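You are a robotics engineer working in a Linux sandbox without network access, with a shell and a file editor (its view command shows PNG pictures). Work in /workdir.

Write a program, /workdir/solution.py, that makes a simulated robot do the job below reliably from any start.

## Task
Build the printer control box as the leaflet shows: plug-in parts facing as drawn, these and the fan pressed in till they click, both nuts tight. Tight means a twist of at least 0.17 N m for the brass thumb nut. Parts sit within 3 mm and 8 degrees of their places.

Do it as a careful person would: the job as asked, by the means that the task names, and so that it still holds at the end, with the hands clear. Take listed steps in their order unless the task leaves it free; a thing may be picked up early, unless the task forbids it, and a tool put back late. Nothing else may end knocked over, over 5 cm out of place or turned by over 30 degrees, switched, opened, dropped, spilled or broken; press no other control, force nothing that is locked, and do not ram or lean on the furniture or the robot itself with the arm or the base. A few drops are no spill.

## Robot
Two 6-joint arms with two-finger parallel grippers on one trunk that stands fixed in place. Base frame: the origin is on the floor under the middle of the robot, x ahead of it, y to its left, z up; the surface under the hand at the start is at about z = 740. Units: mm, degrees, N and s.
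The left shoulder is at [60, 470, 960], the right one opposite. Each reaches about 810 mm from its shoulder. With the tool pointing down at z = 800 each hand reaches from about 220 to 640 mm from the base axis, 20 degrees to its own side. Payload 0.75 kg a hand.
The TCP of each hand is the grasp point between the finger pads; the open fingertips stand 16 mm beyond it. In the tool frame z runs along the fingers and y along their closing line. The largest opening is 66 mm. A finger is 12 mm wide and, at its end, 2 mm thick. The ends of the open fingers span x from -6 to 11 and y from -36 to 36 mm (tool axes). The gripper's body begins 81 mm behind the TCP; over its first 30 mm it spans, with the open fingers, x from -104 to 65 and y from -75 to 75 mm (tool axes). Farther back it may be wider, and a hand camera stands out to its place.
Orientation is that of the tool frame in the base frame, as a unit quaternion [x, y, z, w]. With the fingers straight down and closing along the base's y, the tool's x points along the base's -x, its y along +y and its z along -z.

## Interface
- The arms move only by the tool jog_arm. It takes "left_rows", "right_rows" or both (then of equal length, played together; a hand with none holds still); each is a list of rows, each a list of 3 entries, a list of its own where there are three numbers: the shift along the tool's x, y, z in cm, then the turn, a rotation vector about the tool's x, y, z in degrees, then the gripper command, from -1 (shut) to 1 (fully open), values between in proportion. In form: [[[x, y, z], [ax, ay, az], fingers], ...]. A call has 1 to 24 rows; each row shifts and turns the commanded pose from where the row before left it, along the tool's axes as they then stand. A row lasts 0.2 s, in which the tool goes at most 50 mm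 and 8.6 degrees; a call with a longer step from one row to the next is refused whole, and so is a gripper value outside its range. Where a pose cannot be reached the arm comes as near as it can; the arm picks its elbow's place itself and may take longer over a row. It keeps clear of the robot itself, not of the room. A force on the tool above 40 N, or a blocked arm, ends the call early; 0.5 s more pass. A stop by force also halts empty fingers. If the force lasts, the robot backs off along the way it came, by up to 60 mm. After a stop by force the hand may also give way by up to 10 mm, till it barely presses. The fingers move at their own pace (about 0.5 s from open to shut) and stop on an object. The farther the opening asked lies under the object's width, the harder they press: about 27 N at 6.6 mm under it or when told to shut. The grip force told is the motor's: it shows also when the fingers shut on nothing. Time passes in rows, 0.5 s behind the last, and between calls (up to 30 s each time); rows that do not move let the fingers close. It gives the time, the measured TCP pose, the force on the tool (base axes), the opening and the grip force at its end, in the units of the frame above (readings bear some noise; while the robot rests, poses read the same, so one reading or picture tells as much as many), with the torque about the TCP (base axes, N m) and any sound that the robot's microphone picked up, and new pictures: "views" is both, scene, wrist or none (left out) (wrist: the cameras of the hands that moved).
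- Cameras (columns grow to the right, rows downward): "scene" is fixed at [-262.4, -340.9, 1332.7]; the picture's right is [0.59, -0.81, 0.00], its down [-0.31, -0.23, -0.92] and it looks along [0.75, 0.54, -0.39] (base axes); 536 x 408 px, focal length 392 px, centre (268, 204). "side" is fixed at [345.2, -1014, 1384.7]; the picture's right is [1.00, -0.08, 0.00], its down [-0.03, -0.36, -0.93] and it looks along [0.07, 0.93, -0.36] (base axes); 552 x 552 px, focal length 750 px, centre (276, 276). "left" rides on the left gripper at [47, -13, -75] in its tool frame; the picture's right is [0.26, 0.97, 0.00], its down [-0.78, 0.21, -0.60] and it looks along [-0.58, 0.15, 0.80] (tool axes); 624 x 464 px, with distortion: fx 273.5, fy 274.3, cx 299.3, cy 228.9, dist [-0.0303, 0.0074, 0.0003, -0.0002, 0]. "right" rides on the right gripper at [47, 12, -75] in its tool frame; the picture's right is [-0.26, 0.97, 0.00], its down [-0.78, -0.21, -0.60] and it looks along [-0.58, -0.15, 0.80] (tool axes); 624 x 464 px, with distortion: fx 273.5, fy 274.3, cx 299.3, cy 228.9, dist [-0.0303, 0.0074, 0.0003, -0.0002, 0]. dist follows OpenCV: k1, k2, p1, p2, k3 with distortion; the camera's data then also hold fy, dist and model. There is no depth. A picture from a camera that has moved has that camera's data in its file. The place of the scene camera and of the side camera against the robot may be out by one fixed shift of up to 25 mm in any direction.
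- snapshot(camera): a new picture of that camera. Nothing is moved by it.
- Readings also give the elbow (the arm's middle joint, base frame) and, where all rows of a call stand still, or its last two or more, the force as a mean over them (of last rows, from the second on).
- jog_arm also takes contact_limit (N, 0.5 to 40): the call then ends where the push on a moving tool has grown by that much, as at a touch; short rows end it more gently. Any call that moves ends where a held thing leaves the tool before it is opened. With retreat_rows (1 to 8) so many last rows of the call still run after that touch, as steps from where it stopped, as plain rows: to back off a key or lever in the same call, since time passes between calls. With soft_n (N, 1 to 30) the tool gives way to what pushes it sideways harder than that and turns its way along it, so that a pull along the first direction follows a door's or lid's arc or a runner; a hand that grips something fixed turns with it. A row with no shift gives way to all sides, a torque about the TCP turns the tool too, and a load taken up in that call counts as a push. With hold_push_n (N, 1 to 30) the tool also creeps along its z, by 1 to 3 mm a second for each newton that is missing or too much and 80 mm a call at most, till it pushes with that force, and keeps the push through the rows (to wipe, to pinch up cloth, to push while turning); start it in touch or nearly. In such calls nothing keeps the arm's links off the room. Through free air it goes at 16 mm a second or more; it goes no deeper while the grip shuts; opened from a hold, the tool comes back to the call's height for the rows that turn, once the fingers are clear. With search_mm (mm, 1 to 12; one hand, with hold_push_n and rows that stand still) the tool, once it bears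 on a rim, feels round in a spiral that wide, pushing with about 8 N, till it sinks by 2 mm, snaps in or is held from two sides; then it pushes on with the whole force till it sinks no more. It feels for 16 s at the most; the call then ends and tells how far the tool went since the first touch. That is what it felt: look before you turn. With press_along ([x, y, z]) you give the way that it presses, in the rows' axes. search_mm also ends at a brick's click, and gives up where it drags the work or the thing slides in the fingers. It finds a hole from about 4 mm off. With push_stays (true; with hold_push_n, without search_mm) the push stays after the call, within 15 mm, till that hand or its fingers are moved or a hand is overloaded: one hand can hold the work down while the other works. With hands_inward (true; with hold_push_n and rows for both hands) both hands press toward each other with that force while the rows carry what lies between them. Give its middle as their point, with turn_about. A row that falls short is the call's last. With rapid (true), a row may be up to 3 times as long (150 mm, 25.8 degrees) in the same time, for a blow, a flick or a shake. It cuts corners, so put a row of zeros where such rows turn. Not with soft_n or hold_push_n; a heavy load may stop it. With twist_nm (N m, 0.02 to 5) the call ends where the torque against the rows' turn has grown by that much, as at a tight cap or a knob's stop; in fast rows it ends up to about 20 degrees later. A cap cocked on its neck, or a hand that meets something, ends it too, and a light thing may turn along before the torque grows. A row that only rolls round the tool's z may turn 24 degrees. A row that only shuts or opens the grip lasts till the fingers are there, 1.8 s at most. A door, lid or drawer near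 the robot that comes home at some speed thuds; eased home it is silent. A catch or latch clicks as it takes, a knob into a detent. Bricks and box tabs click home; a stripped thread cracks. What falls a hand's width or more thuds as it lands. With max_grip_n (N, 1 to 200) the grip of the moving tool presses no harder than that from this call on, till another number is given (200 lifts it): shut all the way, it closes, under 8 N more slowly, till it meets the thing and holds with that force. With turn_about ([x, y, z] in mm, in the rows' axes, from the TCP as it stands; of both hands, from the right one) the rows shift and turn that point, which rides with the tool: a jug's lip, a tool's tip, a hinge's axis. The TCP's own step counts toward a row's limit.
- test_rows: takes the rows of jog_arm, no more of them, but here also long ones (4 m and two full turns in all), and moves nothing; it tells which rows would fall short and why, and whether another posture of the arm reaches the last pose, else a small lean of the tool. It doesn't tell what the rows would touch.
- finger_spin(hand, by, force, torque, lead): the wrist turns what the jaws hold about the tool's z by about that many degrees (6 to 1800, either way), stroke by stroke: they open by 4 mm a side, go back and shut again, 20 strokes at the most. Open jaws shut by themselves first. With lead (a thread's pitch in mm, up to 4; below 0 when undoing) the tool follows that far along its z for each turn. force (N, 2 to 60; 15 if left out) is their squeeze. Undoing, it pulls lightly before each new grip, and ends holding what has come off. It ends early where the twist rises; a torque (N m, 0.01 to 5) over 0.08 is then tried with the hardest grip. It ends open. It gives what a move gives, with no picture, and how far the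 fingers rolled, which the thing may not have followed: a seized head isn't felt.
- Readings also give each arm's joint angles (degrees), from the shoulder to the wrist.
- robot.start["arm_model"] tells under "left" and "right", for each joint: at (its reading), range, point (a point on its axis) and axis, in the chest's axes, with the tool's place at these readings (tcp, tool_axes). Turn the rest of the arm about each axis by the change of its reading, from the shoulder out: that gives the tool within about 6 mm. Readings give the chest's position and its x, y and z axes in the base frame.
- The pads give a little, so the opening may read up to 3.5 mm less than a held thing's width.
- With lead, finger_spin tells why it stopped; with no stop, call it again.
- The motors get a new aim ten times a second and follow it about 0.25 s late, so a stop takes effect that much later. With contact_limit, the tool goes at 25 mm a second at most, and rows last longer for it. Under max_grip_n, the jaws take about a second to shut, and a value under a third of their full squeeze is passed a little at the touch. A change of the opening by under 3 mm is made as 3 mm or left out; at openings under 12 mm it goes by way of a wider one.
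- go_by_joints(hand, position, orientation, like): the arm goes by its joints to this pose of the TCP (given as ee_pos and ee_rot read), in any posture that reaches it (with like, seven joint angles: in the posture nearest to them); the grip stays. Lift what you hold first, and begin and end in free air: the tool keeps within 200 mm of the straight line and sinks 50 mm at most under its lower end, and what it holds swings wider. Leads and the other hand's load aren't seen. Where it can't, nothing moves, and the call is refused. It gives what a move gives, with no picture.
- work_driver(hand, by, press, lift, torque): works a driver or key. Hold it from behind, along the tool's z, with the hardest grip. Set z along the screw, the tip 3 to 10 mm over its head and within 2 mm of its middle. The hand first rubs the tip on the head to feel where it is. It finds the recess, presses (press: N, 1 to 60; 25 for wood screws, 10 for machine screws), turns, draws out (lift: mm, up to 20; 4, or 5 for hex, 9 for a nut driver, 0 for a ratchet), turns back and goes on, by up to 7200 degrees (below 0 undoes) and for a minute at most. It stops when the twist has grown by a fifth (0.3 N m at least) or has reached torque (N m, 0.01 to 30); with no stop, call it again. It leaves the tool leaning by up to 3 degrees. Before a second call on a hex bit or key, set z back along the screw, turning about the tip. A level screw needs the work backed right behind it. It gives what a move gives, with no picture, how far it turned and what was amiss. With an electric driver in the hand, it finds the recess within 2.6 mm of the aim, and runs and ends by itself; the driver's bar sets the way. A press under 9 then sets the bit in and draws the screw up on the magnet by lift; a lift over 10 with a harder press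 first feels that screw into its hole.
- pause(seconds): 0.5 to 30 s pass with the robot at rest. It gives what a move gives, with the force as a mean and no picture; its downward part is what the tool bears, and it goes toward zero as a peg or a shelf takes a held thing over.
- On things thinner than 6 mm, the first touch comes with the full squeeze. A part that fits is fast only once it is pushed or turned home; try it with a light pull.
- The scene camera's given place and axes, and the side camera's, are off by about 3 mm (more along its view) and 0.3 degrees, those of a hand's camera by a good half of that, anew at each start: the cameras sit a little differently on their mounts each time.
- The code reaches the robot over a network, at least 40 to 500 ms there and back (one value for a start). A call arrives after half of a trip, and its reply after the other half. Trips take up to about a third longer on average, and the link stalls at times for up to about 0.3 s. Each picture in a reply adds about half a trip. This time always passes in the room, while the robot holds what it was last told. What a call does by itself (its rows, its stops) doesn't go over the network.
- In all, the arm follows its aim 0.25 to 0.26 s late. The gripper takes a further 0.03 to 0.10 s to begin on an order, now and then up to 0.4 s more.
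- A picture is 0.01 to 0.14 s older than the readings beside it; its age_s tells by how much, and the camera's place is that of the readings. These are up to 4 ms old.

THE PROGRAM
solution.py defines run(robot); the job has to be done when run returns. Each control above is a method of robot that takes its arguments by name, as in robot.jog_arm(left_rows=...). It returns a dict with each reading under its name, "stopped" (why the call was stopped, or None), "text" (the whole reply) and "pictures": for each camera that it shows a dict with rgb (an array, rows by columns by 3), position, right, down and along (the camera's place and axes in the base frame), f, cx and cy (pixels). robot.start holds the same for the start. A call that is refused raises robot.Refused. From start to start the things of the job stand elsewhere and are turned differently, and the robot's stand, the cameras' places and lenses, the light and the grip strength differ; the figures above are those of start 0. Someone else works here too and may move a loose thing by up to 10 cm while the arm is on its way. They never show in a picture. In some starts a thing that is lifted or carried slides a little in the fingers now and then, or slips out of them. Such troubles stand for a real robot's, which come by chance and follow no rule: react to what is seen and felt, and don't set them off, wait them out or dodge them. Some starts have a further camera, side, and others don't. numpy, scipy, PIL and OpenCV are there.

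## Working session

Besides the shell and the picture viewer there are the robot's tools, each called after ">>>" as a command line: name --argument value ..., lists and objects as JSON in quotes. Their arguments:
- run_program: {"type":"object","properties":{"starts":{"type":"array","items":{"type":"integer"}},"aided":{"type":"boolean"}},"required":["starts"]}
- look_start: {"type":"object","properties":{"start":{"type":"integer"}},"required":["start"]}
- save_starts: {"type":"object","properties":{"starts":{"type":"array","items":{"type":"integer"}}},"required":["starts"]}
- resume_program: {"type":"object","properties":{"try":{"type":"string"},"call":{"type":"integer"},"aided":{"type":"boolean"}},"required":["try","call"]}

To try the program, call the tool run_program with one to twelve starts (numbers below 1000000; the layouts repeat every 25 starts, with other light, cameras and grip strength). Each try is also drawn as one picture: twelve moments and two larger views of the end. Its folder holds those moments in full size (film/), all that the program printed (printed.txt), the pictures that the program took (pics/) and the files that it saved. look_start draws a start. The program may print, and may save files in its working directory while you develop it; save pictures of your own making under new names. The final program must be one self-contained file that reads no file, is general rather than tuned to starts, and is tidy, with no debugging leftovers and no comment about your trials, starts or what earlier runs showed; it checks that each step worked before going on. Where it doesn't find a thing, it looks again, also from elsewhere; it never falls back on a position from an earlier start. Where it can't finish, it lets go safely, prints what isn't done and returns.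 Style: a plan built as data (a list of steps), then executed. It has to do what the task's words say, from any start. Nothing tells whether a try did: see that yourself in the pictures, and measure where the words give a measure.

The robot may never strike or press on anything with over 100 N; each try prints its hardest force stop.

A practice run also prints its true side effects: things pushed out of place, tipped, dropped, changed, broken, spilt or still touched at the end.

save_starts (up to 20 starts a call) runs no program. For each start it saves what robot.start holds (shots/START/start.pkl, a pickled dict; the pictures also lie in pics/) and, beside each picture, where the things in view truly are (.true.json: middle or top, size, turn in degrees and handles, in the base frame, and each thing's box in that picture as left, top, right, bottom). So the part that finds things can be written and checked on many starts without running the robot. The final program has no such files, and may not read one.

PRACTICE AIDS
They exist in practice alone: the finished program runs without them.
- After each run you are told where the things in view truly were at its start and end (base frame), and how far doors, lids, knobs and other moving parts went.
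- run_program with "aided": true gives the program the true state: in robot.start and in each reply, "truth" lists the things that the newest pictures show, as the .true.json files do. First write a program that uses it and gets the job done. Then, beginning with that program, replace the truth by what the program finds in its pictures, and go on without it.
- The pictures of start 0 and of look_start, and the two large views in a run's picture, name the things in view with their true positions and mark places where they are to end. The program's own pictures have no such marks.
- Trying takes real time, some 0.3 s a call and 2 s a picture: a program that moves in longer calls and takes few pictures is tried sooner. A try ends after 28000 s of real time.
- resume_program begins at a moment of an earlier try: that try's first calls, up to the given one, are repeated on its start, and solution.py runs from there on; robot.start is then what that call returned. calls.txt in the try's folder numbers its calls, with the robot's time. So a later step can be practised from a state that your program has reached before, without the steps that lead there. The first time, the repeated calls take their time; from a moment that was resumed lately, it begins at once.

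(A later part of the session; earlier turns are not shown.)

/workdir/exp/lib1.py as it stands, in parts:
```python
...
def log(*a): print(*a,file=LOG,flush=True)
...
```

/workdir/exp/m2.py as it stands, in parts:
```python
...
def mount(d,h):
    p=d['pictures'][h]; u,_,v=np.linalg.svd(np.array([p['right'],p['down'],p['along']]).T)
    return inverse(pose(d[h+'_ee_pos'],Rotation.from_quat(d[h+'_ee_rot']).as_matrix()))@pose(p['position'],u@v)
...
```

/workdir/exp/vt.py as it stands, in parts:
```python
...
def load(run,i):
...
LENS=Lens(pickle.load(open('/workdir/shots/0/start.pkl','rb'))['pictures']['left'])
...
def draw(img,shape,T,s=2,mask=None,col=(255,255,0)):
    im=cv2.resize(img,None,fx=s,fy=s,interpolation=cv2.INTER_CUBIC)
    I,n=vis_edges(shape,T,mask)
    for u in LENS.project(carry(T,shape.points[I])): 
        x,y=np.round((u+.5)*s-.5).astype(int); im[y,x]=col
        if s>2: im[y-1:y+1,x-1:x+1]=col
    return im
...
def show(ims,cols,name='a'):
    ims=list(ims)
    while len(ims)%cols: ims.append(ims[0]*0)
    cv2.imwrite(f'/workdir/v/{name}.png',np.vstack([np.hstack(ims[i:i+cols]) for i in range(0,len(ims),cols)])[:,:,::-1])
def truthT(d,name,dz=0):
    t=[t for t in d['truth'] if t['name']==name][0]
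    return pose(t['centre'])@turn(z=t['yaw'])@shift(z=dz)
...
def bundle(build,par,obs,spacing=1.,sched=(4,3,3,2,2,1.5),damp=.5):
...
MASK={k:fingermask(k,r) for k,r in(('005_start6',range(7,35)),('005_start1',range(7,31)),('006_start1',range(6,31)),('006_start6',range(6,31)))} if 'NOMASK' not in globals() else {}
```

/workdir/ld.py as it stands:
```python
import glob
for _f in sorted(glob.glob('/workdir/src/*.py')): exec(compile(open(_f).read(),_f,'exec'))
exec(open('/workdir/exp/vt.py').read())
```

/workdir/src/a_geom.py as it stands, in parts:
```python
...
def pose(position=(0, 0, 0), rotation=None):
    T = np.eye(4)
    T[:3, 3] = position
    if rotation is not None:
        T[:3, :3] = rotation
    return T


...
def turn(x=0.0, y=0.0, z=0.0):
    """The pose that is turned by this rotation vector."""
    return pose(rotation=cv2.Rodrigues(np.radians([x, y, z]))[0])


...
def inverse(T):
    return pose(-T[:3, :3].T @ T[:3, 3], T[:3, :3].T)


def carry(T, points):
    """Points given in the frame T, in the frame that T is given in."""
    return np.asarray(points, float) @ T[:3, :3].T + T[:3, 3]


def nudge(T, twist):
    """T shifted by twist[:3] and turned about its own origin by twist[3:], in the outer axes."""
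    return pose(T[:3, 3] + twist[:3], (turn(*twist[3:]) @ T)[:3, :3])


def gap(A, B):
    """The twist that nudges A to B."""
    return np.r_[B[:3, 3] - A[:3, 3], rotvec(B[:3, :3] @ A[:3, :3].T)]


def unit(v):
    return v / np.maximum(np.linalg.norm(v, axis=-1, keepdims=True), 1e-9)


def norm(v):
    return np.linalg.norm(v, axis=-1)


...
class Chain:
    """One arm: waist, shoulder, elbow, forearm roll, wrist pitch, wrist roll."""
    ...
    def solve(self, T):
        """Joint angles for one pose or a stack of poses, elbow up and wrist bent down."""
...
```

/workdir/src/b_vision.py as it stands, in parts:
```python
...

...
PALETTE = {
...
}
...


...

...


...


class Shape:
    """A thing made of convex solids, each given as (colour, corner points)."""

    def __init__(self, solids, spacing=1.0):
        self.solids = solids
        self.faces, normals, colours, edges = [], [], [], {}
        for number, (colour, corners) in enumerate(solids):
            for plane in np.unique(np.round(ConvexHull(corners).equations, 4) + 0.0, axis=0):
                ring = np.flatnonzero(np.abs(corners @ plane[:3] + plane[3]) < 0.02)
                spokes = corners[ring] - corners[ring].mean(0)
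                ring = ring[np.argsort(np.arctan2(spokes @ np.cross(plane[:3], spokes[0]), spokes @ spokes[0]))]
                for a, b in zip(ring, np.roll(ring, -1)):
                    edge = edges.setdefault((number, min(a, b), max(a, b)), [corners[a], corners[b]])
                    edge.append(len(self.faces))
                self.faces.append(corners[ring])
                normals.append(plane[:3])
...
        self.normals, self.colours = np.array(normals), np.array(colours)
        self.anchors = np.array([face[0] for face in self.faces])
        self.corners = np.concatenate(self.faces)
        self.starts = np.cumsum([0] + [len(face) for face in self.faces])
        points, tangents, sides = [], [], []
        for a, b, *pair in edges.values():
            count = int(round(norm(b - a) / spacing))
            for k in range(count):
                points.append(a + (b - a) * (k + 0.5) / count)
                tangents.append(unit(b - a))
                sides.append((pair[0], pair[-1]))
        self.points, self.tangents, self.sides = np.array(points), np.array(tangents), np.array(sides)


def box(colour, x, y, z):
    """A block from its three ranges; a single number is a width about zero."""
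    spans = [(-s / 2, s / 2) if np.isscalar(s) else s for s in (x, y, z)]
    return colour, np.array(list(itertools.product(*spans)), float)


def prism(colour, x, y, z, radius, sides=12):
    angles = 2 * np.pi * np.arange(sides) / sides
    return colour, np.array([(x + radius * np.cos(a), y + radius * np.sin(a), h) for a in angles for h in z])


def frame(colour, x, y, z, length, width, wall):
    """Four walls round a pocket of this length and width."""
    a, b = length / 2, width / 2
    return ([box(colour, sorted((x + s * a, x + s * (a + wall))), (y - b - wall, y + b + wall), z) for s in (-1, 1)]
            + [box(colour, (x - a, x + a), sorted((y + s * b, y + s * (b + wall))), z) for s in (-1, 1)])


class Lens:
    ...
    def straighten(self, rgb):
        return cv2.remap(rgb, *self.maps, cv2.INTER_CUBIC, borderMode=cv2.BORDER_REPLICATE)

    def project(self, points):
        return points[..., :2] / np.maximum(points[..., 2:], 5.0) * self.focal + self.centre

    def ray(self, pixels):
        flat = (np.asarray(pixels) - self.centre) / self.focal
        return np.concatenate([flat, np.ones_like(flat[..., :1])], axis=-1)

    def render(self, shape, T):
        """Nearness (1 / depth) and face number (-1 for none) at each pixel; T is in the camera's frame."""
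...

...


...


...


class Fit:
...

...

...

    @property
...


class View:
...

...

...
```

View /workdir/v/a.png

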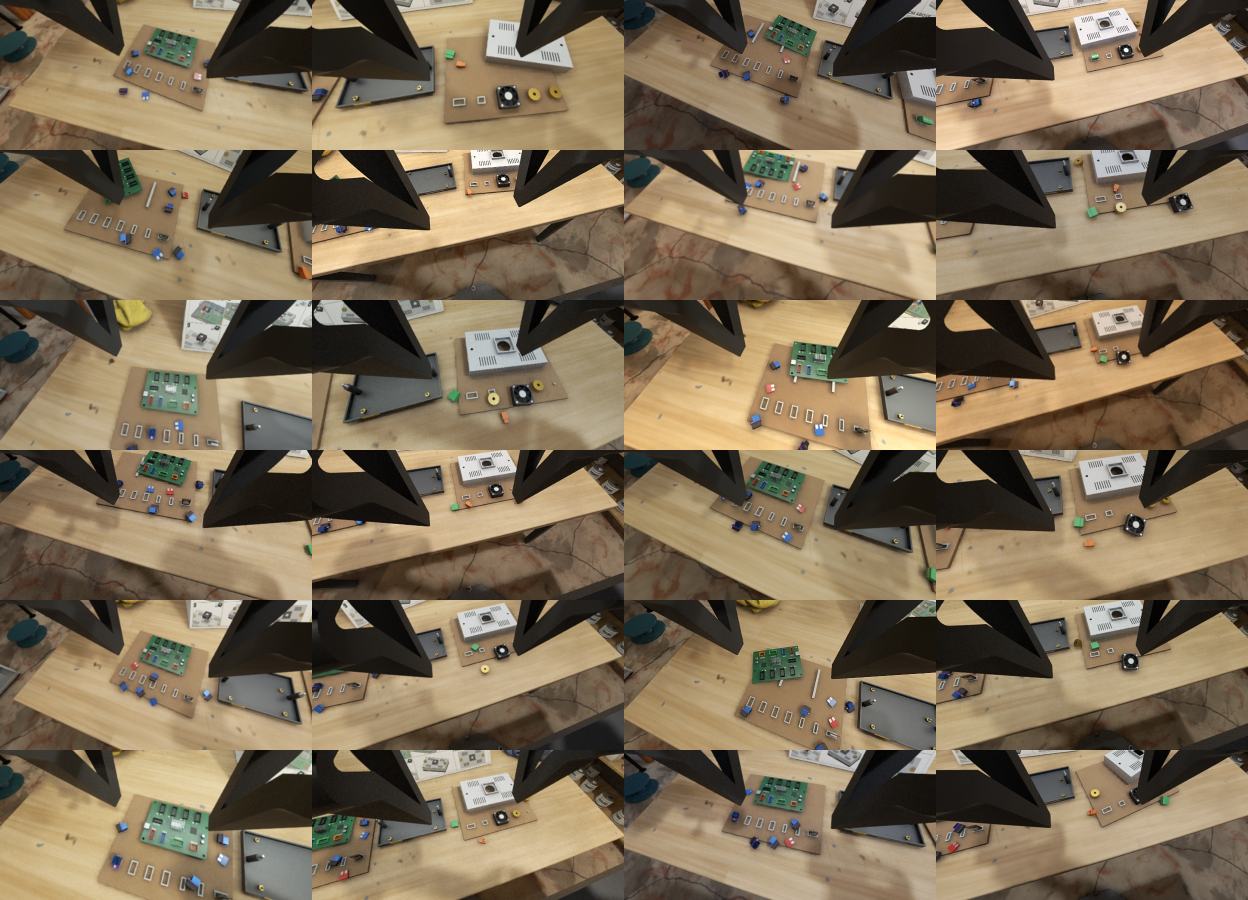

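```bash
cd /workdir; python3 - <<'E'
s=open('src/b_vision.py').read()
s=s.replace('''class Shape:
    """A thing''','''# What each material looks like, from shade to glare, once the bench is balanced to BENCH_COLOUR.
BENCH_COLOUR = np.array([190.0, 155.0, 110.0])
PALETTE = {
    "wood": [(190, 155, 110), (150, 115, 85), (110, 82, 58), (75, 55, 38), (215, 185, 145)],
    "black": [(20, 20, 20), (45, 43, 42), (75, 72, 72), (105, 105, 108)],
    "grey": [(130, 128, 125), (170, 168, 165), (215, 213, 210), (245, 245, 245)],
    "blue": [(10, 20, 45), (20, 55, 110), (35, 85, 180), (75, 140, 230), (130, 170, 235)],
    "purple": [(95, 45, 140), (70, 35, 90), (120, 85, 125)],
    "red": [(200, 40, 35), (130, 25, 20), (230, 120, 120)],
    "green": [(30, 90, 50), (70, 130, 90), (60, 170, 80), (110, 200, 130), (130, 165, 135)],
    "orange": [(225, 115, 50), (160, 65, 30), (240, 150, 90)],
    "brass": [(175, 140, 55), (120, 90, 30), (245, 210, 100), (85, 55, 15)],
}
COLOUR = {name: k for k, name in enumerate(PALETTE)}


def colour_table():
    """The chance of each material for every colour, in steps of four levels."""
    def features(rgb):
        r, g, b = np.log(np.asarray(rgb, float) + 20).T
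        return np.c_[(r - g) / 0.07, (b - g) / 0.07, (r + g + b) / 0.75]

    grid = features(np.indices((64, 64, 64)).reshape(3, -1).T * 4 + 2)
    distances = np.array([cKDTree(features(swatches)).query(grid)[0] for swatches in PALETTE.values()]).T
    weights = (1 + distances ** 2 / 4) ** -4
    return (weights / weights.sum(1, keepdims=True)).astype(np.float32).reshape(64, 64, 64, -1)


CHANCES = colour_table()


class Shape:
    """A thing''')
s=s.replace("colours.append(colour)","colours.append(COLOUR[colour])")
s+='''

def sample(image, pixels, mode=cv2.INTER_LINEAR):
    pixels = np.asarray(pixels, np.float32)
    return cv2.remap(image, pixels[..., 0], pixels[..., 1], mode, borderMode=cv2.BORDER_REPLICATE)


def spread(position, rotation):
    """A pose covariance from standard deviations, each one number or three."""
    return np.diag(np.r_[np.ones(3) * position, np.ones(3) * rotation] ** 2)


def turned(covariance, T):
    both = np.kron(np.eye(2), T[:3, :3])
    return both @ covariance @ both.T


class Fit:
    """A pose, its covariance, and how well the picture bears it out."""

    def __init__(self, T, covariance, edges=0.0, colours=0.0, area=0):
        self.T, self.covariance = T, covariance
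        self.edges, self.colours, self.area = edges, colours, area

    def moved(self, by):
        return Fit(by @ self.T, turned(self.covariance, by), self.edges, self.colours, self.area)

    @property
    def merit(self):
        return (self.colours - 0.35) * self.area * (0.3 + self.edges)


class View:
    """One picture of a hand camera. Poses go in and out in the frame that `camera` is given in."""

    def __init__(self, lens, rgb, camera, hidden):
        self.lens, self.camera, self.hidden = lens, camera, hidden
        self.image = cv2.GaussianBlur(rgb.astype(np.float32), (0, 0), 0.6)
        level = np.clip(self.image / 4, 0, 63).astype(np.int32)
        self.chance = CHANCES.reshape(64 ** 3, -1)[level @ np.array([64 * 64, 64, 1], np.int32)]

    def pixels(self, points):
        return self.lens.project(carry(inverse(self.camera), points))

    def on_level(self, pixels, height):
        rays = self.lens.ray(pixels) @ self.camera[:3, :3].T
        return self.camera[:3, 3] + rays * (height - self.camera[2, 3]) / np.minimum(rays[..., 2:], -1e-3)

    def shows(self, pixels, margin=3):
        size = np.array([self.lens.width, self.lens.height])
        spots = np.clip(np.round(pixels).astype(int), 0, size - 1)
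        return ((pixels > margin) & (pixels < size - 1 - margin)).all(-1) & ~self.hidden[spots[..., 1], spots[..., 0]]

    def outline(self, shape, local):
        """The edge points in sight, their pixels and normals, and the faces on their two sides."""
        nearness, faces = self.lens.render(shape, local)
        points = carry(local, shape.points)
        pixels = self.lens.project(points)
        along = self.lens.project(points + 0.1 * shape.tangents @ local[:3, :3].T) - pixels
        normals = unit(along[:, ::-1] * (1, -1))
        beside = pixels[:, None] + normals[:, None] * [[-1.3], [1.3]]
        flanks = sample(faces, beside, cv2.INTER_NEAREST)
        a, b = flanks.T
        seen = (self.shows(pixels) & (flanks[:, :, None] == shape.sides[:, None]).any((1, 2))
                & (sample(nearness, beside, cv2.INTER_NEAREST).min(1) * (points[:, 2] - 1) < 1)
                & ((np.minimum(a, b) < 0) | (shape.colours[a] != shape.colours[b])
                   | (np.sum(shape.normals[a] * shape.normals[b], axis=1) < 0.8)))
        return shape.points[seen], pixels[seen], normals[seen], flanks[seen]

    def colour_borders(self, pixels, normals, colours, reach):
        """How far along each normal the first colour gives way to the second (-1: anything else)."""
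        steps = np.arange(-reach - 2.5, reach + 3)
        spots = np.round(pixels[:, None] + normals[:, None] * steps[:, None]).astype(int)
        rows, columns = np.clip(spots[..., 1], 0, self.lens.height - 1), np.clip(spots[..., 0], 0, self.lens.width - 1)
        a, b = (self.chance[rows, columns, side[:, None]] for side in colours.T)
        contrast = np.where(colours[:, :1] < 0, 1 - b, a) - np.where(colours[:, 1:] < 0, 1 - a, b)
        response = np.lib.stride_tricks.sliding_window_view(contrast, 6, axis=1) @ (np.array([1, 2, 2, -2, -2, -1]) / 10)
        offsets = np.arange(-reach, reach + 1)
        best = np.argmax(response * np.exp(-0.5 * (offsets / reach) ** 2), axis=1)
        strength = np.clip(2 * response[np.arange(len(best)), best] - 0.3, 0, 1)
        return offsets[best], strength

    def sharp_borders(self, pixels, normals, reach):
        """How far along each normal the nearest clear edge lies, to a fraction of a pixel."""
        steps = np.arange(-reach - 1, reach + 1.1, 0.5)
        profile = sample(self.image, pixels[:, None] + normals[:, None] * steps[:, None])
        slope = norm(profile[:, 2:] - profile[:, :-2])
        before, here, after = slope[:, :-2], slope[:, 1:-1], slope[:, 2:]
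        peaks = (here > before) & (here >= after)
        best = np.argmax(peaks * np.minimum(here, 30) * np.exp(-0.5 * (steps[2:-2] / reach) ** 2), axis=1)
        before, here, after, found = (v[np.arange(len(best)), best] for v in (before, here, after, peaks))
        offsets = steps[2:-2][best] + 0.25 * (before - after) / np.minimum(before - 2 * here + after, -1e-3)
        return offsets * found, np.clip((here - 3) / 8, 0, 1) * found

    def agreement(self, shape, T):
        """The share of the thing's pixels that have the right colour, and their number."""
        faces = self.lens.render(shape, inverse(self.camera) @ T)[1]
        rows, columns = np.nonzero((faces >= 0) & ~self.hidden)
        if not len(rows):
            return 0.0, 0
        return float(self.chance[rows, columns, shape.colours[faces[rows, columns]]].mean()), len(rows)

    def fit(self, shape, T, covariance, reaches=(8, 5, 3, 2, 2), start=None):
        """Slides the shape onto the picture: first by colours, at two pixels and less by edges."""
        back = inverse(self.camera)
        expected, prior = back @ T, np.linalg.inv(turned(covariance, back))
        local = expected if start is None else back @ start
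        for reach in reaches:
            points, pixels, normals, flanks = self.outline(shape, local)
            if len(points) < 12:
                return Fit(T, covariance)
            if reach > 2:
                colours = np.where(flanks < 0, -1, shape.colours[flanks])
                offsets, strength = self.colour_borders(pixels, normals, colours, reach)
            else:
                offsets, strength = self.sharp_borders(pixels, normals, reach)
            targets = pixels + normals * offsets[:, None]
            worth = 12 / np.sqrt(len(points))
            for round_ in range(4):
                seen = carry(local, points)
                misses = np.sum((targets - self.lens.project(seen)) * normals, axis=1)
                push = normals * self.lens.focal / seen[:, 2:]
                push = np.c_[push, -np.sum(push * seen[:, :2], axis=1) / seen[:, 2]]
                J = np.c_[push, np.radians(np.cross(seen - local[:3, 3], push))]
                weights = worth * strength / (1 + (misses * (1 + round_) / reach) ** 2)
                knowledge = J.T @ (J * weights[:, None]) + prior
                local = nudge(local, np.linalg.solve(knowledge, J.T @ (weights * misses) + prior @ gap(local, expected)))
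        edges = float(np.mean(strength * (np.abs(misses) < 0.8)))
        return Fit(local, np.linalg.inv(knowledge), edges,
                   *self.agreement(shape, self.camera @ local)).moved(self.camera)
'''
open('src/b_vision.py','w').write(s)
E
cat > exp/m3.py <<'E'
exec(open('/workdir/ld.py').read())
def foot(c,x,y,h,b):
    return c,np.r_[box(c,x,y,(b,h))[1],box(c,x-2*b,y-2*b,(0,0))[1][::2]]
def driver(fx=8,fy=18,fh=9,b=1,px=15.2,py=20.4,pt=1.6,sx=14,s0=-4.5,s1=9.5,top=21,ty=-7.5,tx=-3,tr=2,th=2):
    return [foot('black',fx,fy,fh,b),box('purple',px,py,(fh,fh+pt)),box('blue',sx,(s0,s1),(fh+pt,top))]
def fuse(c,fx=3.6,fy=15,fh=7.5,bx=5,top=19):
    return [box(c,fx,fy,(0,fh)),box(c,bx,19,(fh,top))]+[box('grey',fx+.1,sorted((s*1.9,s*7)),(.5,fh)) for s in(-1,1)]
def red(fx=3.6,fy=15,fh=7.5,bx=5,top=19): return fuse('red',fx,fy,fh,bx,top)
def blue(fx=3.6,fy=15,fh=7.5,bx=5,top=19): return fuse('blue',fx,fy,fh,bx,top)
def green(fx=19,fy=8,fh=8,bx=21,by=12): return [box('green',fx,fy,(0,fh)),box('green',bx,by,(fh,21))]
def orange(fx=10,fy=8,fh=8,bx=12,by=12): return [box('orange',fx,fy,(0,fh)),box('orange',bx,by,(fh,21))]
def nut(r=12,nr=6.5,nh=4,hr=3.3): return [prism('brass',0,0,(0,nh),nr),prism('brass',0,0,(nh,14),r),prism('black',0,0,(14,14.05),hr)]
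def fan(hr=7,dr=1.8,dp=16,h=20): return [box('black',40,40,(0,h)),prism('grey',0,0,(h,h+.1),hr,16)]+[prism('grey',a*dp,b*dp,(h,h+.1),dr,8) for a in(-1,1) for b in(-1,1)]
def gain(img):
    f=img[:150].reshape(-1,3).astype(float)+1; rg=f[:,0]/f[:,1]; bg=f[:,2]/f[:,1]
    w=f[(rg>1.05)&(rg<1.6)&(bg>.5)&(bg<.92)]; return w
def mkview(run,i):
    d=load(run,i); w=gain(d['img']); g=np.array([160,125,90])/np.percentile(w,65,axis=0)
    return d,View(LENS,d['img']*g,d['C'],MASK[run]>0)
def search(v,sh,c,rests):
    mid=(sh.corners.min(0)+sh.corners.max(0))/2; H=[]
    for R in rests:
        for yaw in range(0,360,20):
            T=pose(c)@turn(z=yaw)@R@pose(-mid); f=v.fit(sh,T,spread(4,3),(8,5)); H.append(f)
    H.sort(key=lambda f:-(f.colours-.35)*f.area)
    return max((v.fit(sh,f.T,spread(4,15),(5,4,3,3,2,2)) for f in H[:8]),key=lambda f:f.merit)
if __name__=='__main__':
  ims=[];ALL=[]
  X,Y,I=[turn(y=90),turn(y=-90)],[turn(x=90),turn(x=-90)],[np.eye(4)]
  for build,rests,L in((driver,X,[('005_start6',range(7,23)),('005_start1',range(7,23,2))]),(red,X[:1],[('005_start6',range(23,27))]),(blue,X[:1],[('005_start6',range(27,31))]),
    (green,Y[:1]+I,[('006_start6',range(6,11)),('006_start1',range(8,9))]),(orange,X[:1]+Y[:1],[('006_start6',range(11,16)),('006_start1',range(11,16))]),(nut,I+X[:1],[('006_start6',range(21,31))]),(fan,I,[('006_start1',range(16,21)),('006_start6',range(16,21))])):
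    sh=Shape(build(),.8); obs=[];E=[]
    for run,ids in L:
        for i in ids:
            d,v=mkview(run,i); c=min((t['centre'] for t in d['truth'] if t['name']==d['tag']),key=lambda c:norm(v.pixels(c)-[300,105]))
            f=search(v,sh,c,rests); obs.append([d['img'],inverse(d['C'])@f.T,MASK[run]]); E.append((f.edges,f.colours))
    print(build.__name__,np.array(E).T)
    par,sh=bundle(build,dict(zip(build.__code__.co_varnames,build.__defaults__)),obs,.6,(2,2,2,1.5,1.5),damp=20)
    for o in obs[::2]:
        u=LENS.project(carry(o[1],[0,0,10])); ims.append(cv2.getRectSubPix(draw(o[0],sh,o[1],2,o[2]),(180,180),tuple(np.round(u*2)+.5)))
  show(ims,8)
E
time python3 exp/m3.py
```

```text
driver [[0.55 0.87 0.87 0.66 0.95 0.75 0.87 0.68 0.66 0.84 0.91 0.93 0.87 0.77 0.78 0.66 0.77 0.95 0.73 0.77 0.68 0.91 0.38 0.28]
 [0.6  0.77 0.67 0.79 0.76 0.63 0.7  0.74 0.69 0.72 0.51 0.7  0.82 0.73 0.81 0.84 0.77 0.81 0.64 0.8  0.84 0.79 0.32 0.24]]
res [0.24 0.26 0.2  0.28 0.16 0.28 0.44 0.17 0.13 0.17 0.15 0.13 0.09 0.14 0.17 0.21 0.17 0.16 0.23 0.2  0.16 0.17 0.14 0.53]
fx=7.94 fy=18.02 fh=9.20 b=1.01 px=14.55 py=20.62 pt=1.72 sx=14.37 s0=-3.68 s1=9.87 top=20.98 ty=-7.50 tx=-3.00 tr=2.00 th=2.00
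red [[0.93 0.9  0.87 0.91]
 [0.73 0.72 0.74 0.69]]
res [0.24 0.21 0.23 0.1 ]
fx=3.55 fy=13.56 fh=7.78 bx=4.85 top=18.89
blue [[0.95 0.79 0.95 0.97]
 [0.74 0.39 0.74 0.77]]
res [0.2  0.18 0.17 0.14]
fx=4.29 fy=14.14 fh=8.09 bx=4.30 top=19.20
green [[1.   0.88 0.53 0.93 0.86 0.6 ]
 [0.96 0.92 0.88 0.95 0.97 0.66]]
res [0.12 0.11 0.31 0.12 0.2  0.23]
fx=19.43 fy=7.38 fh=8.53 bx=20.96 by=11.77
orange [[0.97 0.87 0.8  0.87 0.83 0.94 0.9  0.78 0.94 0.9 ]
 [0.95 0.97 0.9  0.96 0.98 0.94 0.98 0.88 0.97 0.96]]
res [0.11 0.34 0.27 0.17 0.18 0.1  0.13 0.15 0.11 0.17]
fx=10.51 fy=8.53 fh=7.53 bx=12.32 by=12.07
nut [[0.91 0.9  0.93 0.92 0.89 0.86 0.97 0.9  1.   0.92]
 [0.86 0.86 0.73 0.83 0.85 0.73 0.85 0.79 0.85 0.78]]
res [0.17 0.13 0.14 0.15 0.21 0.2  0.11 0.11 0.11 0.14]
r=12.07 nr=6.99 nh=3.91 hr=3.26
fan [[0.85 0.92 0.76 0.91 0.83 0.86 0.88 0.73 0.77 0.8 ]
 [0.89 0.93 0.76 0.83 0.89 0.92 0.93 0.75 0.83 0.92]]
res [0.11 0.1  0.15 0.12 0.12 0.1  0.11 0.14 0.13 0.12]
hr=7.11 dr=2.02 dp=15.98 h=20.05
real	0m24.634s
user	0m24.730s
sys	0m0.524s
```

View /workdir/v/a.png

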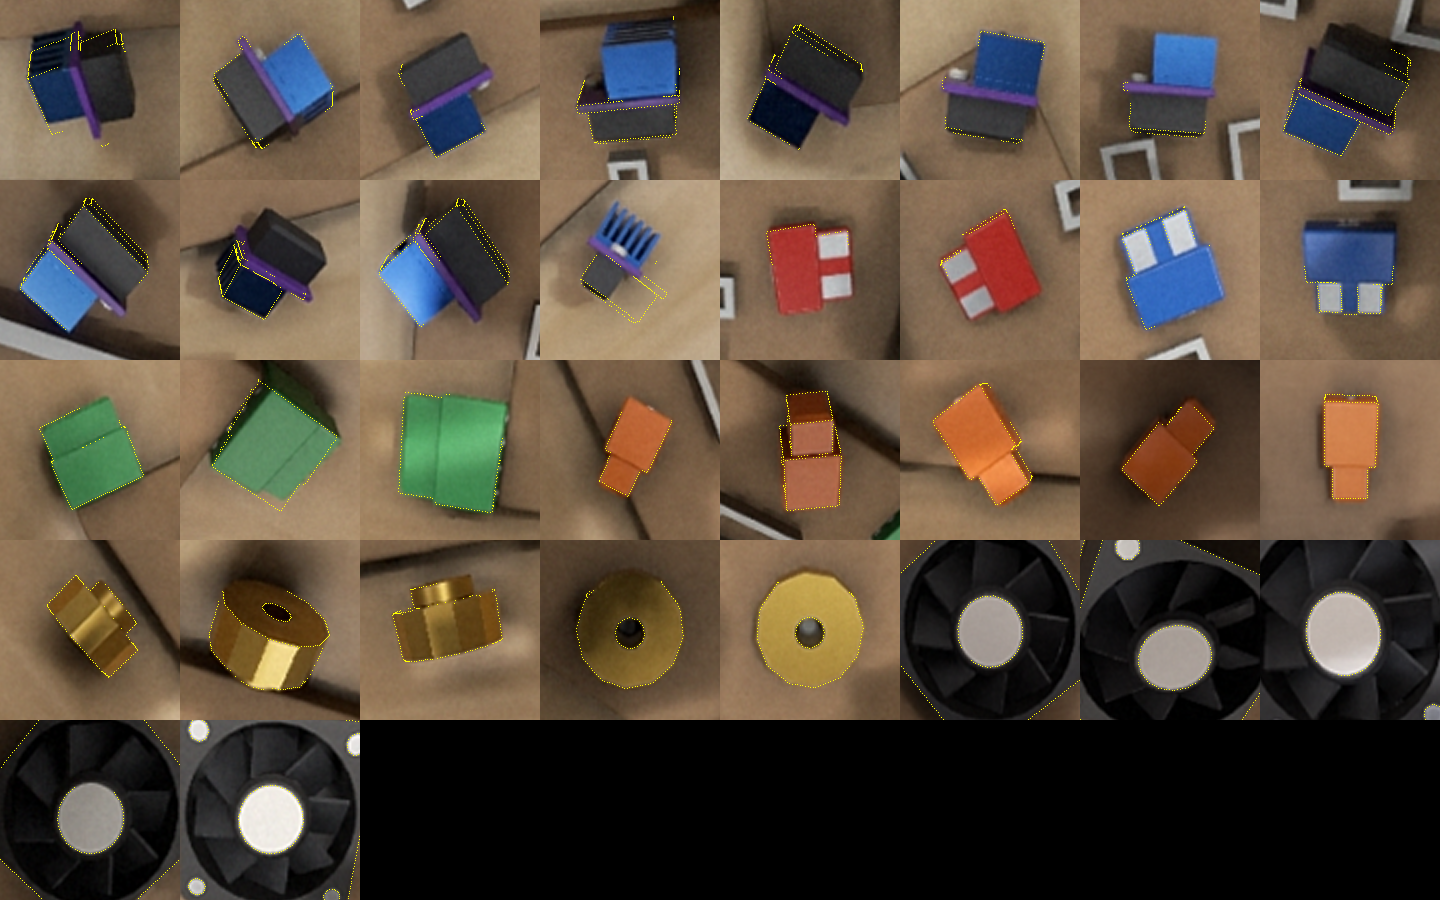

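```bash
cd /workdir
cat > src/c_models.py <<'E'


# ---------------------------------------------------------------- the things of the job
# Each thing has its origin in the middle of its underside (the main board: of its upper face),
# x to the right as drawn in the leaflet, y to the back and z up.

PEGS = [(-64, 44), (64, 14), (-64, -44), (64, -44)]
POSTS = [(-83, 0), (83, 0)]
SOCKET_DEPTH = 6.0
SOCKETS = {  # colour, x, y, pocket along x, pocket along y
    "X": ("black", -42, 32, 8.6, 18.6), "Y": ("black", -14, 32, 8.6, 18.6),
    "Z": ("black", 14, 32, 8.6, 18.6), "E": ("black", 42, 32, 8.6, 18.6),
    "RADIO": ("black", -45, 0, 18.6, 5.0),
    "10A": ("red", -48, -32, 4.4, 15.6), "15A": ("blue", -24, -32, 4.4, 15.6),
    "POWER": ("green", 8, -34, 19.6, 8.6), "HEAT": ("orange", 42, -34, 10.6, 8.6),
}


def board_solids():
    solids = [box("green", 140, 100, (-1.6, 0)), box("grey", 26, 14, (0, 20)), box("black", (30, 44), 14, (0, 1)),
              box("grey", (-70, -58), (-24, -12), (0, 7))]
    solids += [prism("grey", 57, y, (0, 9), 3.4) for y in (-8.5, -20.5)]
    solids += [prism("wood", x, y, (0, 0.05), 2.75, 8) for x, y in PEGS]
    for colour, x, y, length, width in SOCKETS.values():
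        solids += frame(colour, x, y, (0, SOCKET_DEPTH), length, width, 2)
    return solids


def case_solids():
    solids = [box("black", 184, 109, (0, 4))] + frame("black", 0, 0, (0, 14), 184, 109, 3)
    for x, y in POSTS:
        solids += [prism("black", x, y, (4, 44), 6), prism("grey", x, y, (44, 57.5), 3)]
    for x, y in PEGS:
        solids += [prism("brass", x, y, (4, 10), 4.5, 6), prism("grey", x, y, (10, 15.5), 2, 6)]
    return solids


def hood_solids():
    solids = [box("grey", 190, 115, (0, 33)), prism("black", 0, 0, (33, 33.05), 17.5, 16)]
    solids += frame("grey", 0, 0, (33, 42), 40.6, 40.6, 3)
    return solids + [prism("black", x, y, (33, 33.05), 3.7) for x, y in POSTS]


def fuse_solids(colour):
    blades = [box("grey", 3.9, sorted((s * 1.9, s * 7)), (0.5, 8)) for s in (-1, 1)]
    return [box(colour, 3.8, 14.5, (0, 8)), box(colour, 5, 19, (8, 19))] + blades


def plug_solids(colour, length):
    return [box(colour, length - 2, 8, (0, 8)), box(colour, length, 12, (8, 21))]


def fan_solids():
    dots = [prism("grey", x, y, (20, 20.1), 2, 8) for x in (-16, 16) for y in (-16, 16)]
    return [box("black", 40, 40, (0, 20)), prism("grey", 0, 0, (20, 20.1), 7.1, 16)] + dots


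SHAPES = {
    "case": Shape(case_solids(), 2.0),
    "main board": Shape(board_solids(), 2.0),
    "hood": Shape(hood_solids(), 2.0),
    "driver": Shape([box("black", 7.8, 17.8, (0.2, 9.2)), box("purple", 15, 20.6, (9.2, 10.8)),
                     box("blue", 14, (-4, 10), (10.8, 21))]),
    "radio": Shape([box("black", 18, 4.4, (0, 8)), box("black", 21, 1.8, (8, 28)),
                    box("grey", 14, (-3.5, -0.9), (11, 21))]),
    "red fuse": Shape(fuse_solids("red")),
    "blue fuse": Shape(fuse_solids("blue")),
    "green plug": Shape(plug_solids("green", 21)),
    "orange plug": Shape(plug_solids("orange", 12)),
    "nut": Shape([prism("brass", 0, 0, (0, 4), 7), prism("brass", 0, 0, (4, 14), 12),
                  prism("black", 0, 0, (14, 14.05), 3.25)]),
    "fan": Shape(fan_solids(), 1.5),
}

# A finger in the tool's frame, y counted from its gripping face.
FINGER_TIP = np.array([3.9, 0.0, 16.6])
FINGER_EDGES = [((-1, 0.05, 16.6), (8.8, 0.1, 16.6), 8), ((-1, 0.05, 16.6), (-21.4, 5.7, -40), 16),
                ((8.8, 2.1, 16.6), (14.1, 13.9, -10), 16)]
FINGER_HULLS = [
    np.array([(-1, 0, 16.6), (8.8, 0, 16.6), (-1, 2.1, 16.6), (8.8, 2.1, 16.6),
              (-21.4, 5.7, -40), (-21.4, 27, -40), (20, 5.7, -40), (20, 27, -40)]),
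    np.array([(18 + 8.5 * np.cos(a), y, -33 + 10 * np.sin(a)) for a in np.arange(12) * np.pi / 6 for y in (4, 25.5)]
             + [(17, 3, -8), (17, 12, -10)]),
    box("black", (-22, 21), (5, 26), (-66, -38))[1],
]
E
cat >> src/b_vision.py <<'E'
E
cat > src/d_camera.py <<'E'


# ---------------------------------------------------------------- the hand cameras

class Camera:
    """A hand camera: where it sits on the tool, its white balance and what the fingers hide."""

    def __init__(self, picture, tool):
        self.lens = Lens(picture)
        self.told_mount = inverse(tool) @ self.told_pose(picture)
        self.mount = self.told_mount.copy()
        self.gain = np.ones(3)

    @staticmethod
    def told_pose(picture):
        u, _, v = np.linalg.svd(np.array([picture["right"], picture["down"], picture["along"]]).T)
        return pose(picture["position"], u @ v)

    def finger_pixels(self, points, opening, side):
        return self.lens.project(carry(inverse(self.mount), (points + (0, opening / 2, 0)) * (1, side, 1)))

    def hidden(self, opening):
        mask = np.zeros((self.lens.height, self.lens.width), np.uint8)
        for side, hull in itertools.product((-1, 1), FINGER_HULLS):
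            corners = np.round(self.finger_pixels(hull, opening, side)).astype(np.int32)
            cv2.fillConvexPoly(mask, cv2.convexHull(corners), 1)
        return cv2.dilate(mask, cv2.getStructuringElement(cv2.MORPH_ELLIPSE, (7, 7))) > 0

    def calibrate(self, shots):
        """Finds the true mount from the outline of the fingers in (picture, opening) pairs."""
        along = [np.linspace(a, b, count + 4)[2:-2] for a, b, count in FINGER_EDGES]
        points = np.concatenate(along)
        ahead = np.concatenate([line + 0.1 * unit(line[1] - line[0]) for line in along])
        views = [(View(self.lens, rgb * self.gain, self.mount, None), opening) for rgb, opening in shots]
        for reach in (14, 10, 6, 4, 2, 2):
            rows, misses, weights = [], [], []
            for (view, opening), side in itertools.product(views, (-1, 1)):
                pixels = self.finger_pixels(points, opening, side)
                normals = unit((self.finger_pixels(ahead, opening, side) - pixels)[:, ::-1] * (1, -1))
                inward = self.finger_pixels(np.array([[3.0, 4.0, -5.0]]), opening, side) - pixels
                normals *= -np.sign(np.sum(normals * inward, axis=1))[:, None]
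                if reach > 2:
                    colours = np.tile([-1, COLOUR["wood"]], (len(pixels), 1))
                    offsets, strength = view.colour_borders(pixels, normals, colours, reach)
                else:
                    offsets, strength = view.sharp_borders(pixels, normals, reach)
                rows.append(np.array([np.sum((pixels - self.finger_pixels(points + step * (1, side, 1), opening, side))
                                             * normals, axis=1) for step in np.eye(3)]).T)
                misses.append(offsets)
                weights.append(strength)
            J, miss, strength = (np.concatenate(v) for v in (rows, misses, weights))
            step = np.zeros(3)
            for round_ in range(5):
                weight = strength / (1 + ((miss - J @ step) * (1 + round_) / reach) ** 2)
                step = np.linalg.solve(J.T @ (J * weight[:, None]) + np.eye(3), J.T @ (weight * miss))
            self.mount[:3, 3] += step

    def balance(self, rgb, bench):
        """Sets the white balance from the pixels that show the bare bench."""
        self.gain = BENCH_COLOUR / np.median(rgb[bench], axis=0)
E
cat > exp/m4.py <<'E'
exec(open('/workdir/ld.py').read())
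def camera_for(s,h):
    d=pickle.load(open(f'/workdir/shots/{s}/start.pkl','rb')); p=d['pictures'][h]
    c=Camera(p,pose(d[h+'_ee_pos'],Rotation.from_quat(d[h+'_ee_rot']).as_matrix())); img=LENS.straighten(p['rgb'])
    v=View(LENS,img,c.told_pose(p),c.hidden(66)); P=v.on_level(np.dstack(np.meshgrid(np.arange(624),np.arange(464))),740)
    c.balance(img,(P[...,0]>250)&(P[...,0]<330)&(P[...,1]>-400)&(P[...,1]<600)&~v.hidden)
    c.calibrate([(img,d[h+'_opening'])]); return c
CH={'left':Chain(np.array([60,470,960.]),-1),'right':Chain(np.array([60,-470,960.]),1)}
if __name__=='__main__':
    for s,h,run,L in((6,'left','005_start6',[('main board','main board',-9.4,range(7)),('case','control case',-29,range(37,44))]),(1,'left','005_start1',[('case','control case',-29,range(33,40))]),(6,'right','006_start6',[('hood','case hood',-21,range(6))]),(0,'left','003',[('main board','main board',-9.4,range(12,19))])):
        c=camera_for(s,h); print(s,h,c.mount[:3,3]-c.told_mount[:3,3],c.gain)
        for k,name,dz,ids in L:
            for i in ids:
                d=load(run,i); T=d['C']@inverse(c.told_mount); v=View(LENS,d['img']*c.gain,T@c.mount,c.hidden(d[h+'_opening']))
                try: T0=truthT(d,name,dz)
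                except IndexError: continue
                f=v.fit(SHAPES[k],T0,spread(8,4),(20,14,8,5,3,2,2)); U=T0@inverse(f.T)@T
                print(i,f'{f.edges:.2f} {f.colours:.2f}',d['q'].round(0),'tool',gap(T,U).round(1),'dq',(CH[h].solve(U)-CH[h].solve(T)).round(1))
    c=camera_for(0,'left'); ims=[]
    for i in(0,2,3,5):
        d=load('004',i); m=c.hidden(d['left_opening']); im=d['img'].copy(); im[m]=im[m]//2+(100,0,0); ims.append(im[100:])
    show(ims,2)
E
python3 exp/m4.py
```

```text
6 left [-1.54  0.32 10.58] [2.24 2.25 1.96]
0 0.78 0.56 [ 12.  28.  91.   1.  45. 149.] tool [-0.3  2.7  9.7 -0.1  0.8 -0.6] dq [-0.5 -0.6 -1.2  0.7  2.6 -1.5]
1 0.78 0.78 [11. 43. 64.  1. 73. 88.] tool [ 2.1 -1.5 10.1 -0.   0.9 -0.9] dq [ 0.   0.6 -3.2  0.2  3.5 -0.9]
2 0.78 0.72 [12. 37. 78.  1. 57. 44.] tool [-1.9 -1.4  9.6 -0.1  0.4 -0.8] dq [ 0.1 -0.9 -0.4  0.4  1.6 -0.9]
3 0.74 0.73 [12. 29. 95.  1. 36. -1.] tool [-5.8 -0.   8.   0.   0.5 -0.6] dq [ 0.  -1.5  0.8  0.4  1.2 -0.8]
4 0.74 0.79 [12. 58. 37.  0. 90. -1.] tool [-1.1 -1.2 10.8 -0.6  0.8 -0.9] dq [-0.1  0.2 -2.5  0.7  2.9 -1.1]
5 0.79 0.78 [ 14.  38.  75.  -0.  59. -44.] tool [-4.8  1.1  8.8 -0.3  0.5 -0.7] dq [-0.2 -1.4  0.6  0.6  1.2 -1.2]
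6 0.86 0.60 [ 14.  46.  60.   0.  75. -88.] tool [-1.8  3.5 10.4 -0.7  1.1 -1. ] dq [-0.7 -0.5 -1.2  1.   2.6 -1.8]
37 0.69 0.11 [ 37.  54.  42.  -1.  74. -88.] tool [-2.2 10.  17.5 -0.1  0.9 -0.7] dq [-0.9 -2.6  1.5  0.9  1.7 -1.7]
38 0.47 0.10 [ 36.  54.  42.  -0.  74. -45.] tool [-9.6 -5.7 14.2  3.4 -1.3  1.4] dq [ 2.3 -0.6 -1.6 -4.1  3.4  4. ]
39 0.46 0.15 [36. 60. 34. -0. 78. -1.] tool [-9.   4.5 14.  -1.  -1.3 -1.4] dq [ 0.1 -6.7 10.6  0.2 -5.5 -1.3]
40 0.55 0.14 [36. 42. 71.  0. 47. -1.] tool [-4.5  4.4 11.2  0.1  0.9 -0.5] dq [-0.3 -1.7  0.7  0.9  1.9 -1.2]
41 0.44 0.15 [35. 52. 46. -0. 72. 44.] tool [-5.  -4.2 15.2  1.6 -0.   0.4] dq [ 1.1 -0.  -3.  -1.6  4.   1.6]
42 0.49 0.16 [35. 56. 40.  0. 78. 89.] tool [-1.3 -4.3 18.3  0.5  0.5 -0.8] dq [ 0.4  1.2 -5.9 -0.1  5.3 -0.3]
43 0.58 0.10 [ 36.  44.  67.   0.  56. 149.] tool [-0.3  0.2 16.5  0.7  0.1 -0.5] dq [ 0.1 -1.  -1.5 -0.5  3.  -0.3]
1 left [ 3.24 -0.97 -0.16] [1.48 1.52 1.45]
33 0.52 0.30 [ 42.  40.  70.   0.  55. 150.] tool [-10.9   1.7   2.2  -5.6  -2.7   3.6] dq [  0.3  -5.2  10.3   1.4 -10.9   3.5]
34 0.45 0.35 [41. 53. 45.  0. 76. 89.] tool [-3.   5.5  4.9 -6.1  0.1  3.1] dq [-1.7 -5.8 10.7  4.8 -8.7  0.1]
35 0.52 0.38 [41. 52. 50.  0. 70. 44.] tool [ 2.6  1.1  4.1 -3.9  1.3  4.3] dq [-1.3 -1.5  2.3  3.5 -2.4  2.2]
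36 0.30 0.41 [42. 40. 74.  0. 46. -1.] tool [ 0.9  0.4  5.7 -3.4  0.2  4.8] dq [-0.4 -1.5  2.2  1.3 -2.9  4.1]
37 0.41 0.36 [42. 56. 41.  0. 74. -1.] tool [-2.9 -0.9  6.6 -4.3 -1.1  3.9] dq [-0.3 -5.   8.8  1.9 -7.5  3.2]
38 0.49 0.27 [ 43.  54.  47.  -0.  72. -44.] tool [ 0.5  0.1  8.8 -3.7  0.9  4.7] dq [-0.9 -2.4  3.1  2.9 -2.6  3.2]
39 0.65 0.28 [ 44.  57.  38.  -0.  79. -88.] tool [-0.8 -0.6  9.2 -4.2  0.9  4.2] dq [-1.  -3.5  5.3  3.4 -4.1  2.8]
6 right [ 1.99 -0.4  -0.39] [1.96 1.99 1.83]
0 0.97 0.92 [32. 55. 39.  1. 83. 88.] tool [ 0.9 -2.8  0.8 -0.   0.5  1.3] dq [-0.4  0.3 -0.8  0.3  0.9 -1.7]
1 0.89 0.93 [32. 47. 55.  1. 70. 44.] tool [ 0.7 -2.5  0.4 -0.4  0.5  1.2] dq [-0.3  0.4 -0.8  0.1  1.1 -1.5]
2 0.62 0.88 [32. 35. 79.  1. 45. -1.] tool [ 0.9 -4.2  0.3  0.1  0.7  2. ] dq [-0.9  0.  -0.2  1.9  0.8 -3.9]
3 0.93 0.92 [ 33.  45.  54.   1.  70. -44.] tool [ 0.5 -2.5  0.2 -0.7  0.6  1.2] dq [-0.2  0.6 -1.3 -0.   1.6 -1.4]
4 0.92 0.91 [ 34.  59.  32.   1.  86. -89.] tool [ 0.7 -2.9  0.6 -0.7  0.7  1.3] dq [-0.2  1.5 -3.1 -0.1  2.6 -1.5]
5 0.89 0.92 [  33.   39.   70.    1.   57. -149.] tool [ 1.1 -3.   0.1 -0.8  0.4  1. ] dq [-0.3  0.3 -0.8 -0.2  1.2 -1.2]
0 left [-0.83  3.22  5.17] [0.99 0.91 0.85]
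12 0.71 0.68 [  8.  21. 101.   0.  57.   7.] tool [-2.5 -1.7  7.1  2.4  0.5 -4.8] dq [ 1.4 -0.6 -0.6 -2.7  2.1 -2. ]
13 0.70 0.62 [  8.  22. 100.   0.  58. -52.] tool [-2.7  0.8  7.3  2.8  1.  -4.8] dq [ 1.2 -0.4 -0.9 -3.   2.7 -2.1]
14 0.72 0.78 [  8.  22. 102.   1.  57.  67.] tool [ 1.4 -3.3  6.7  2.8  1.  -4.7] dq [ 1.7  0.4 -2.1 -3.2  3.1 -1.3]
15 0.67 0.67 [ 9. 38. 80. -2. 81. -5.] tool [ 1.  -1.2  9.   2.1  1.1 -4.2] dq [ 1.4  0.3 -2.  -2.8  3.1 -1.8]
16 0.72 0.76 [ 22.  20. 115.   0.  47.   6.] tool [-1.3 -1.8  5.   2.8  0.1 -5. ] dq [ 1.8 -0.1 -1.  -3.5  2.3 -0.8]
17 0.61 0.65 [ -6.  16. 123.   1.  42. -22.] tool [-2.2 -2.6  5.5  1.6  1.2 -5.3] dq [ 1.5 -0.7 -0.4 -2.6  2.1 -1.8]
18 0.67 0.76 [  7.  16. 123.   1.  42.  -9.] tool [-2.4 -1.9  6.5  2.1  0.8 -5.3] dq [ 1.6 -0.8 -0.5 -3.   2.4 -1.5]
```

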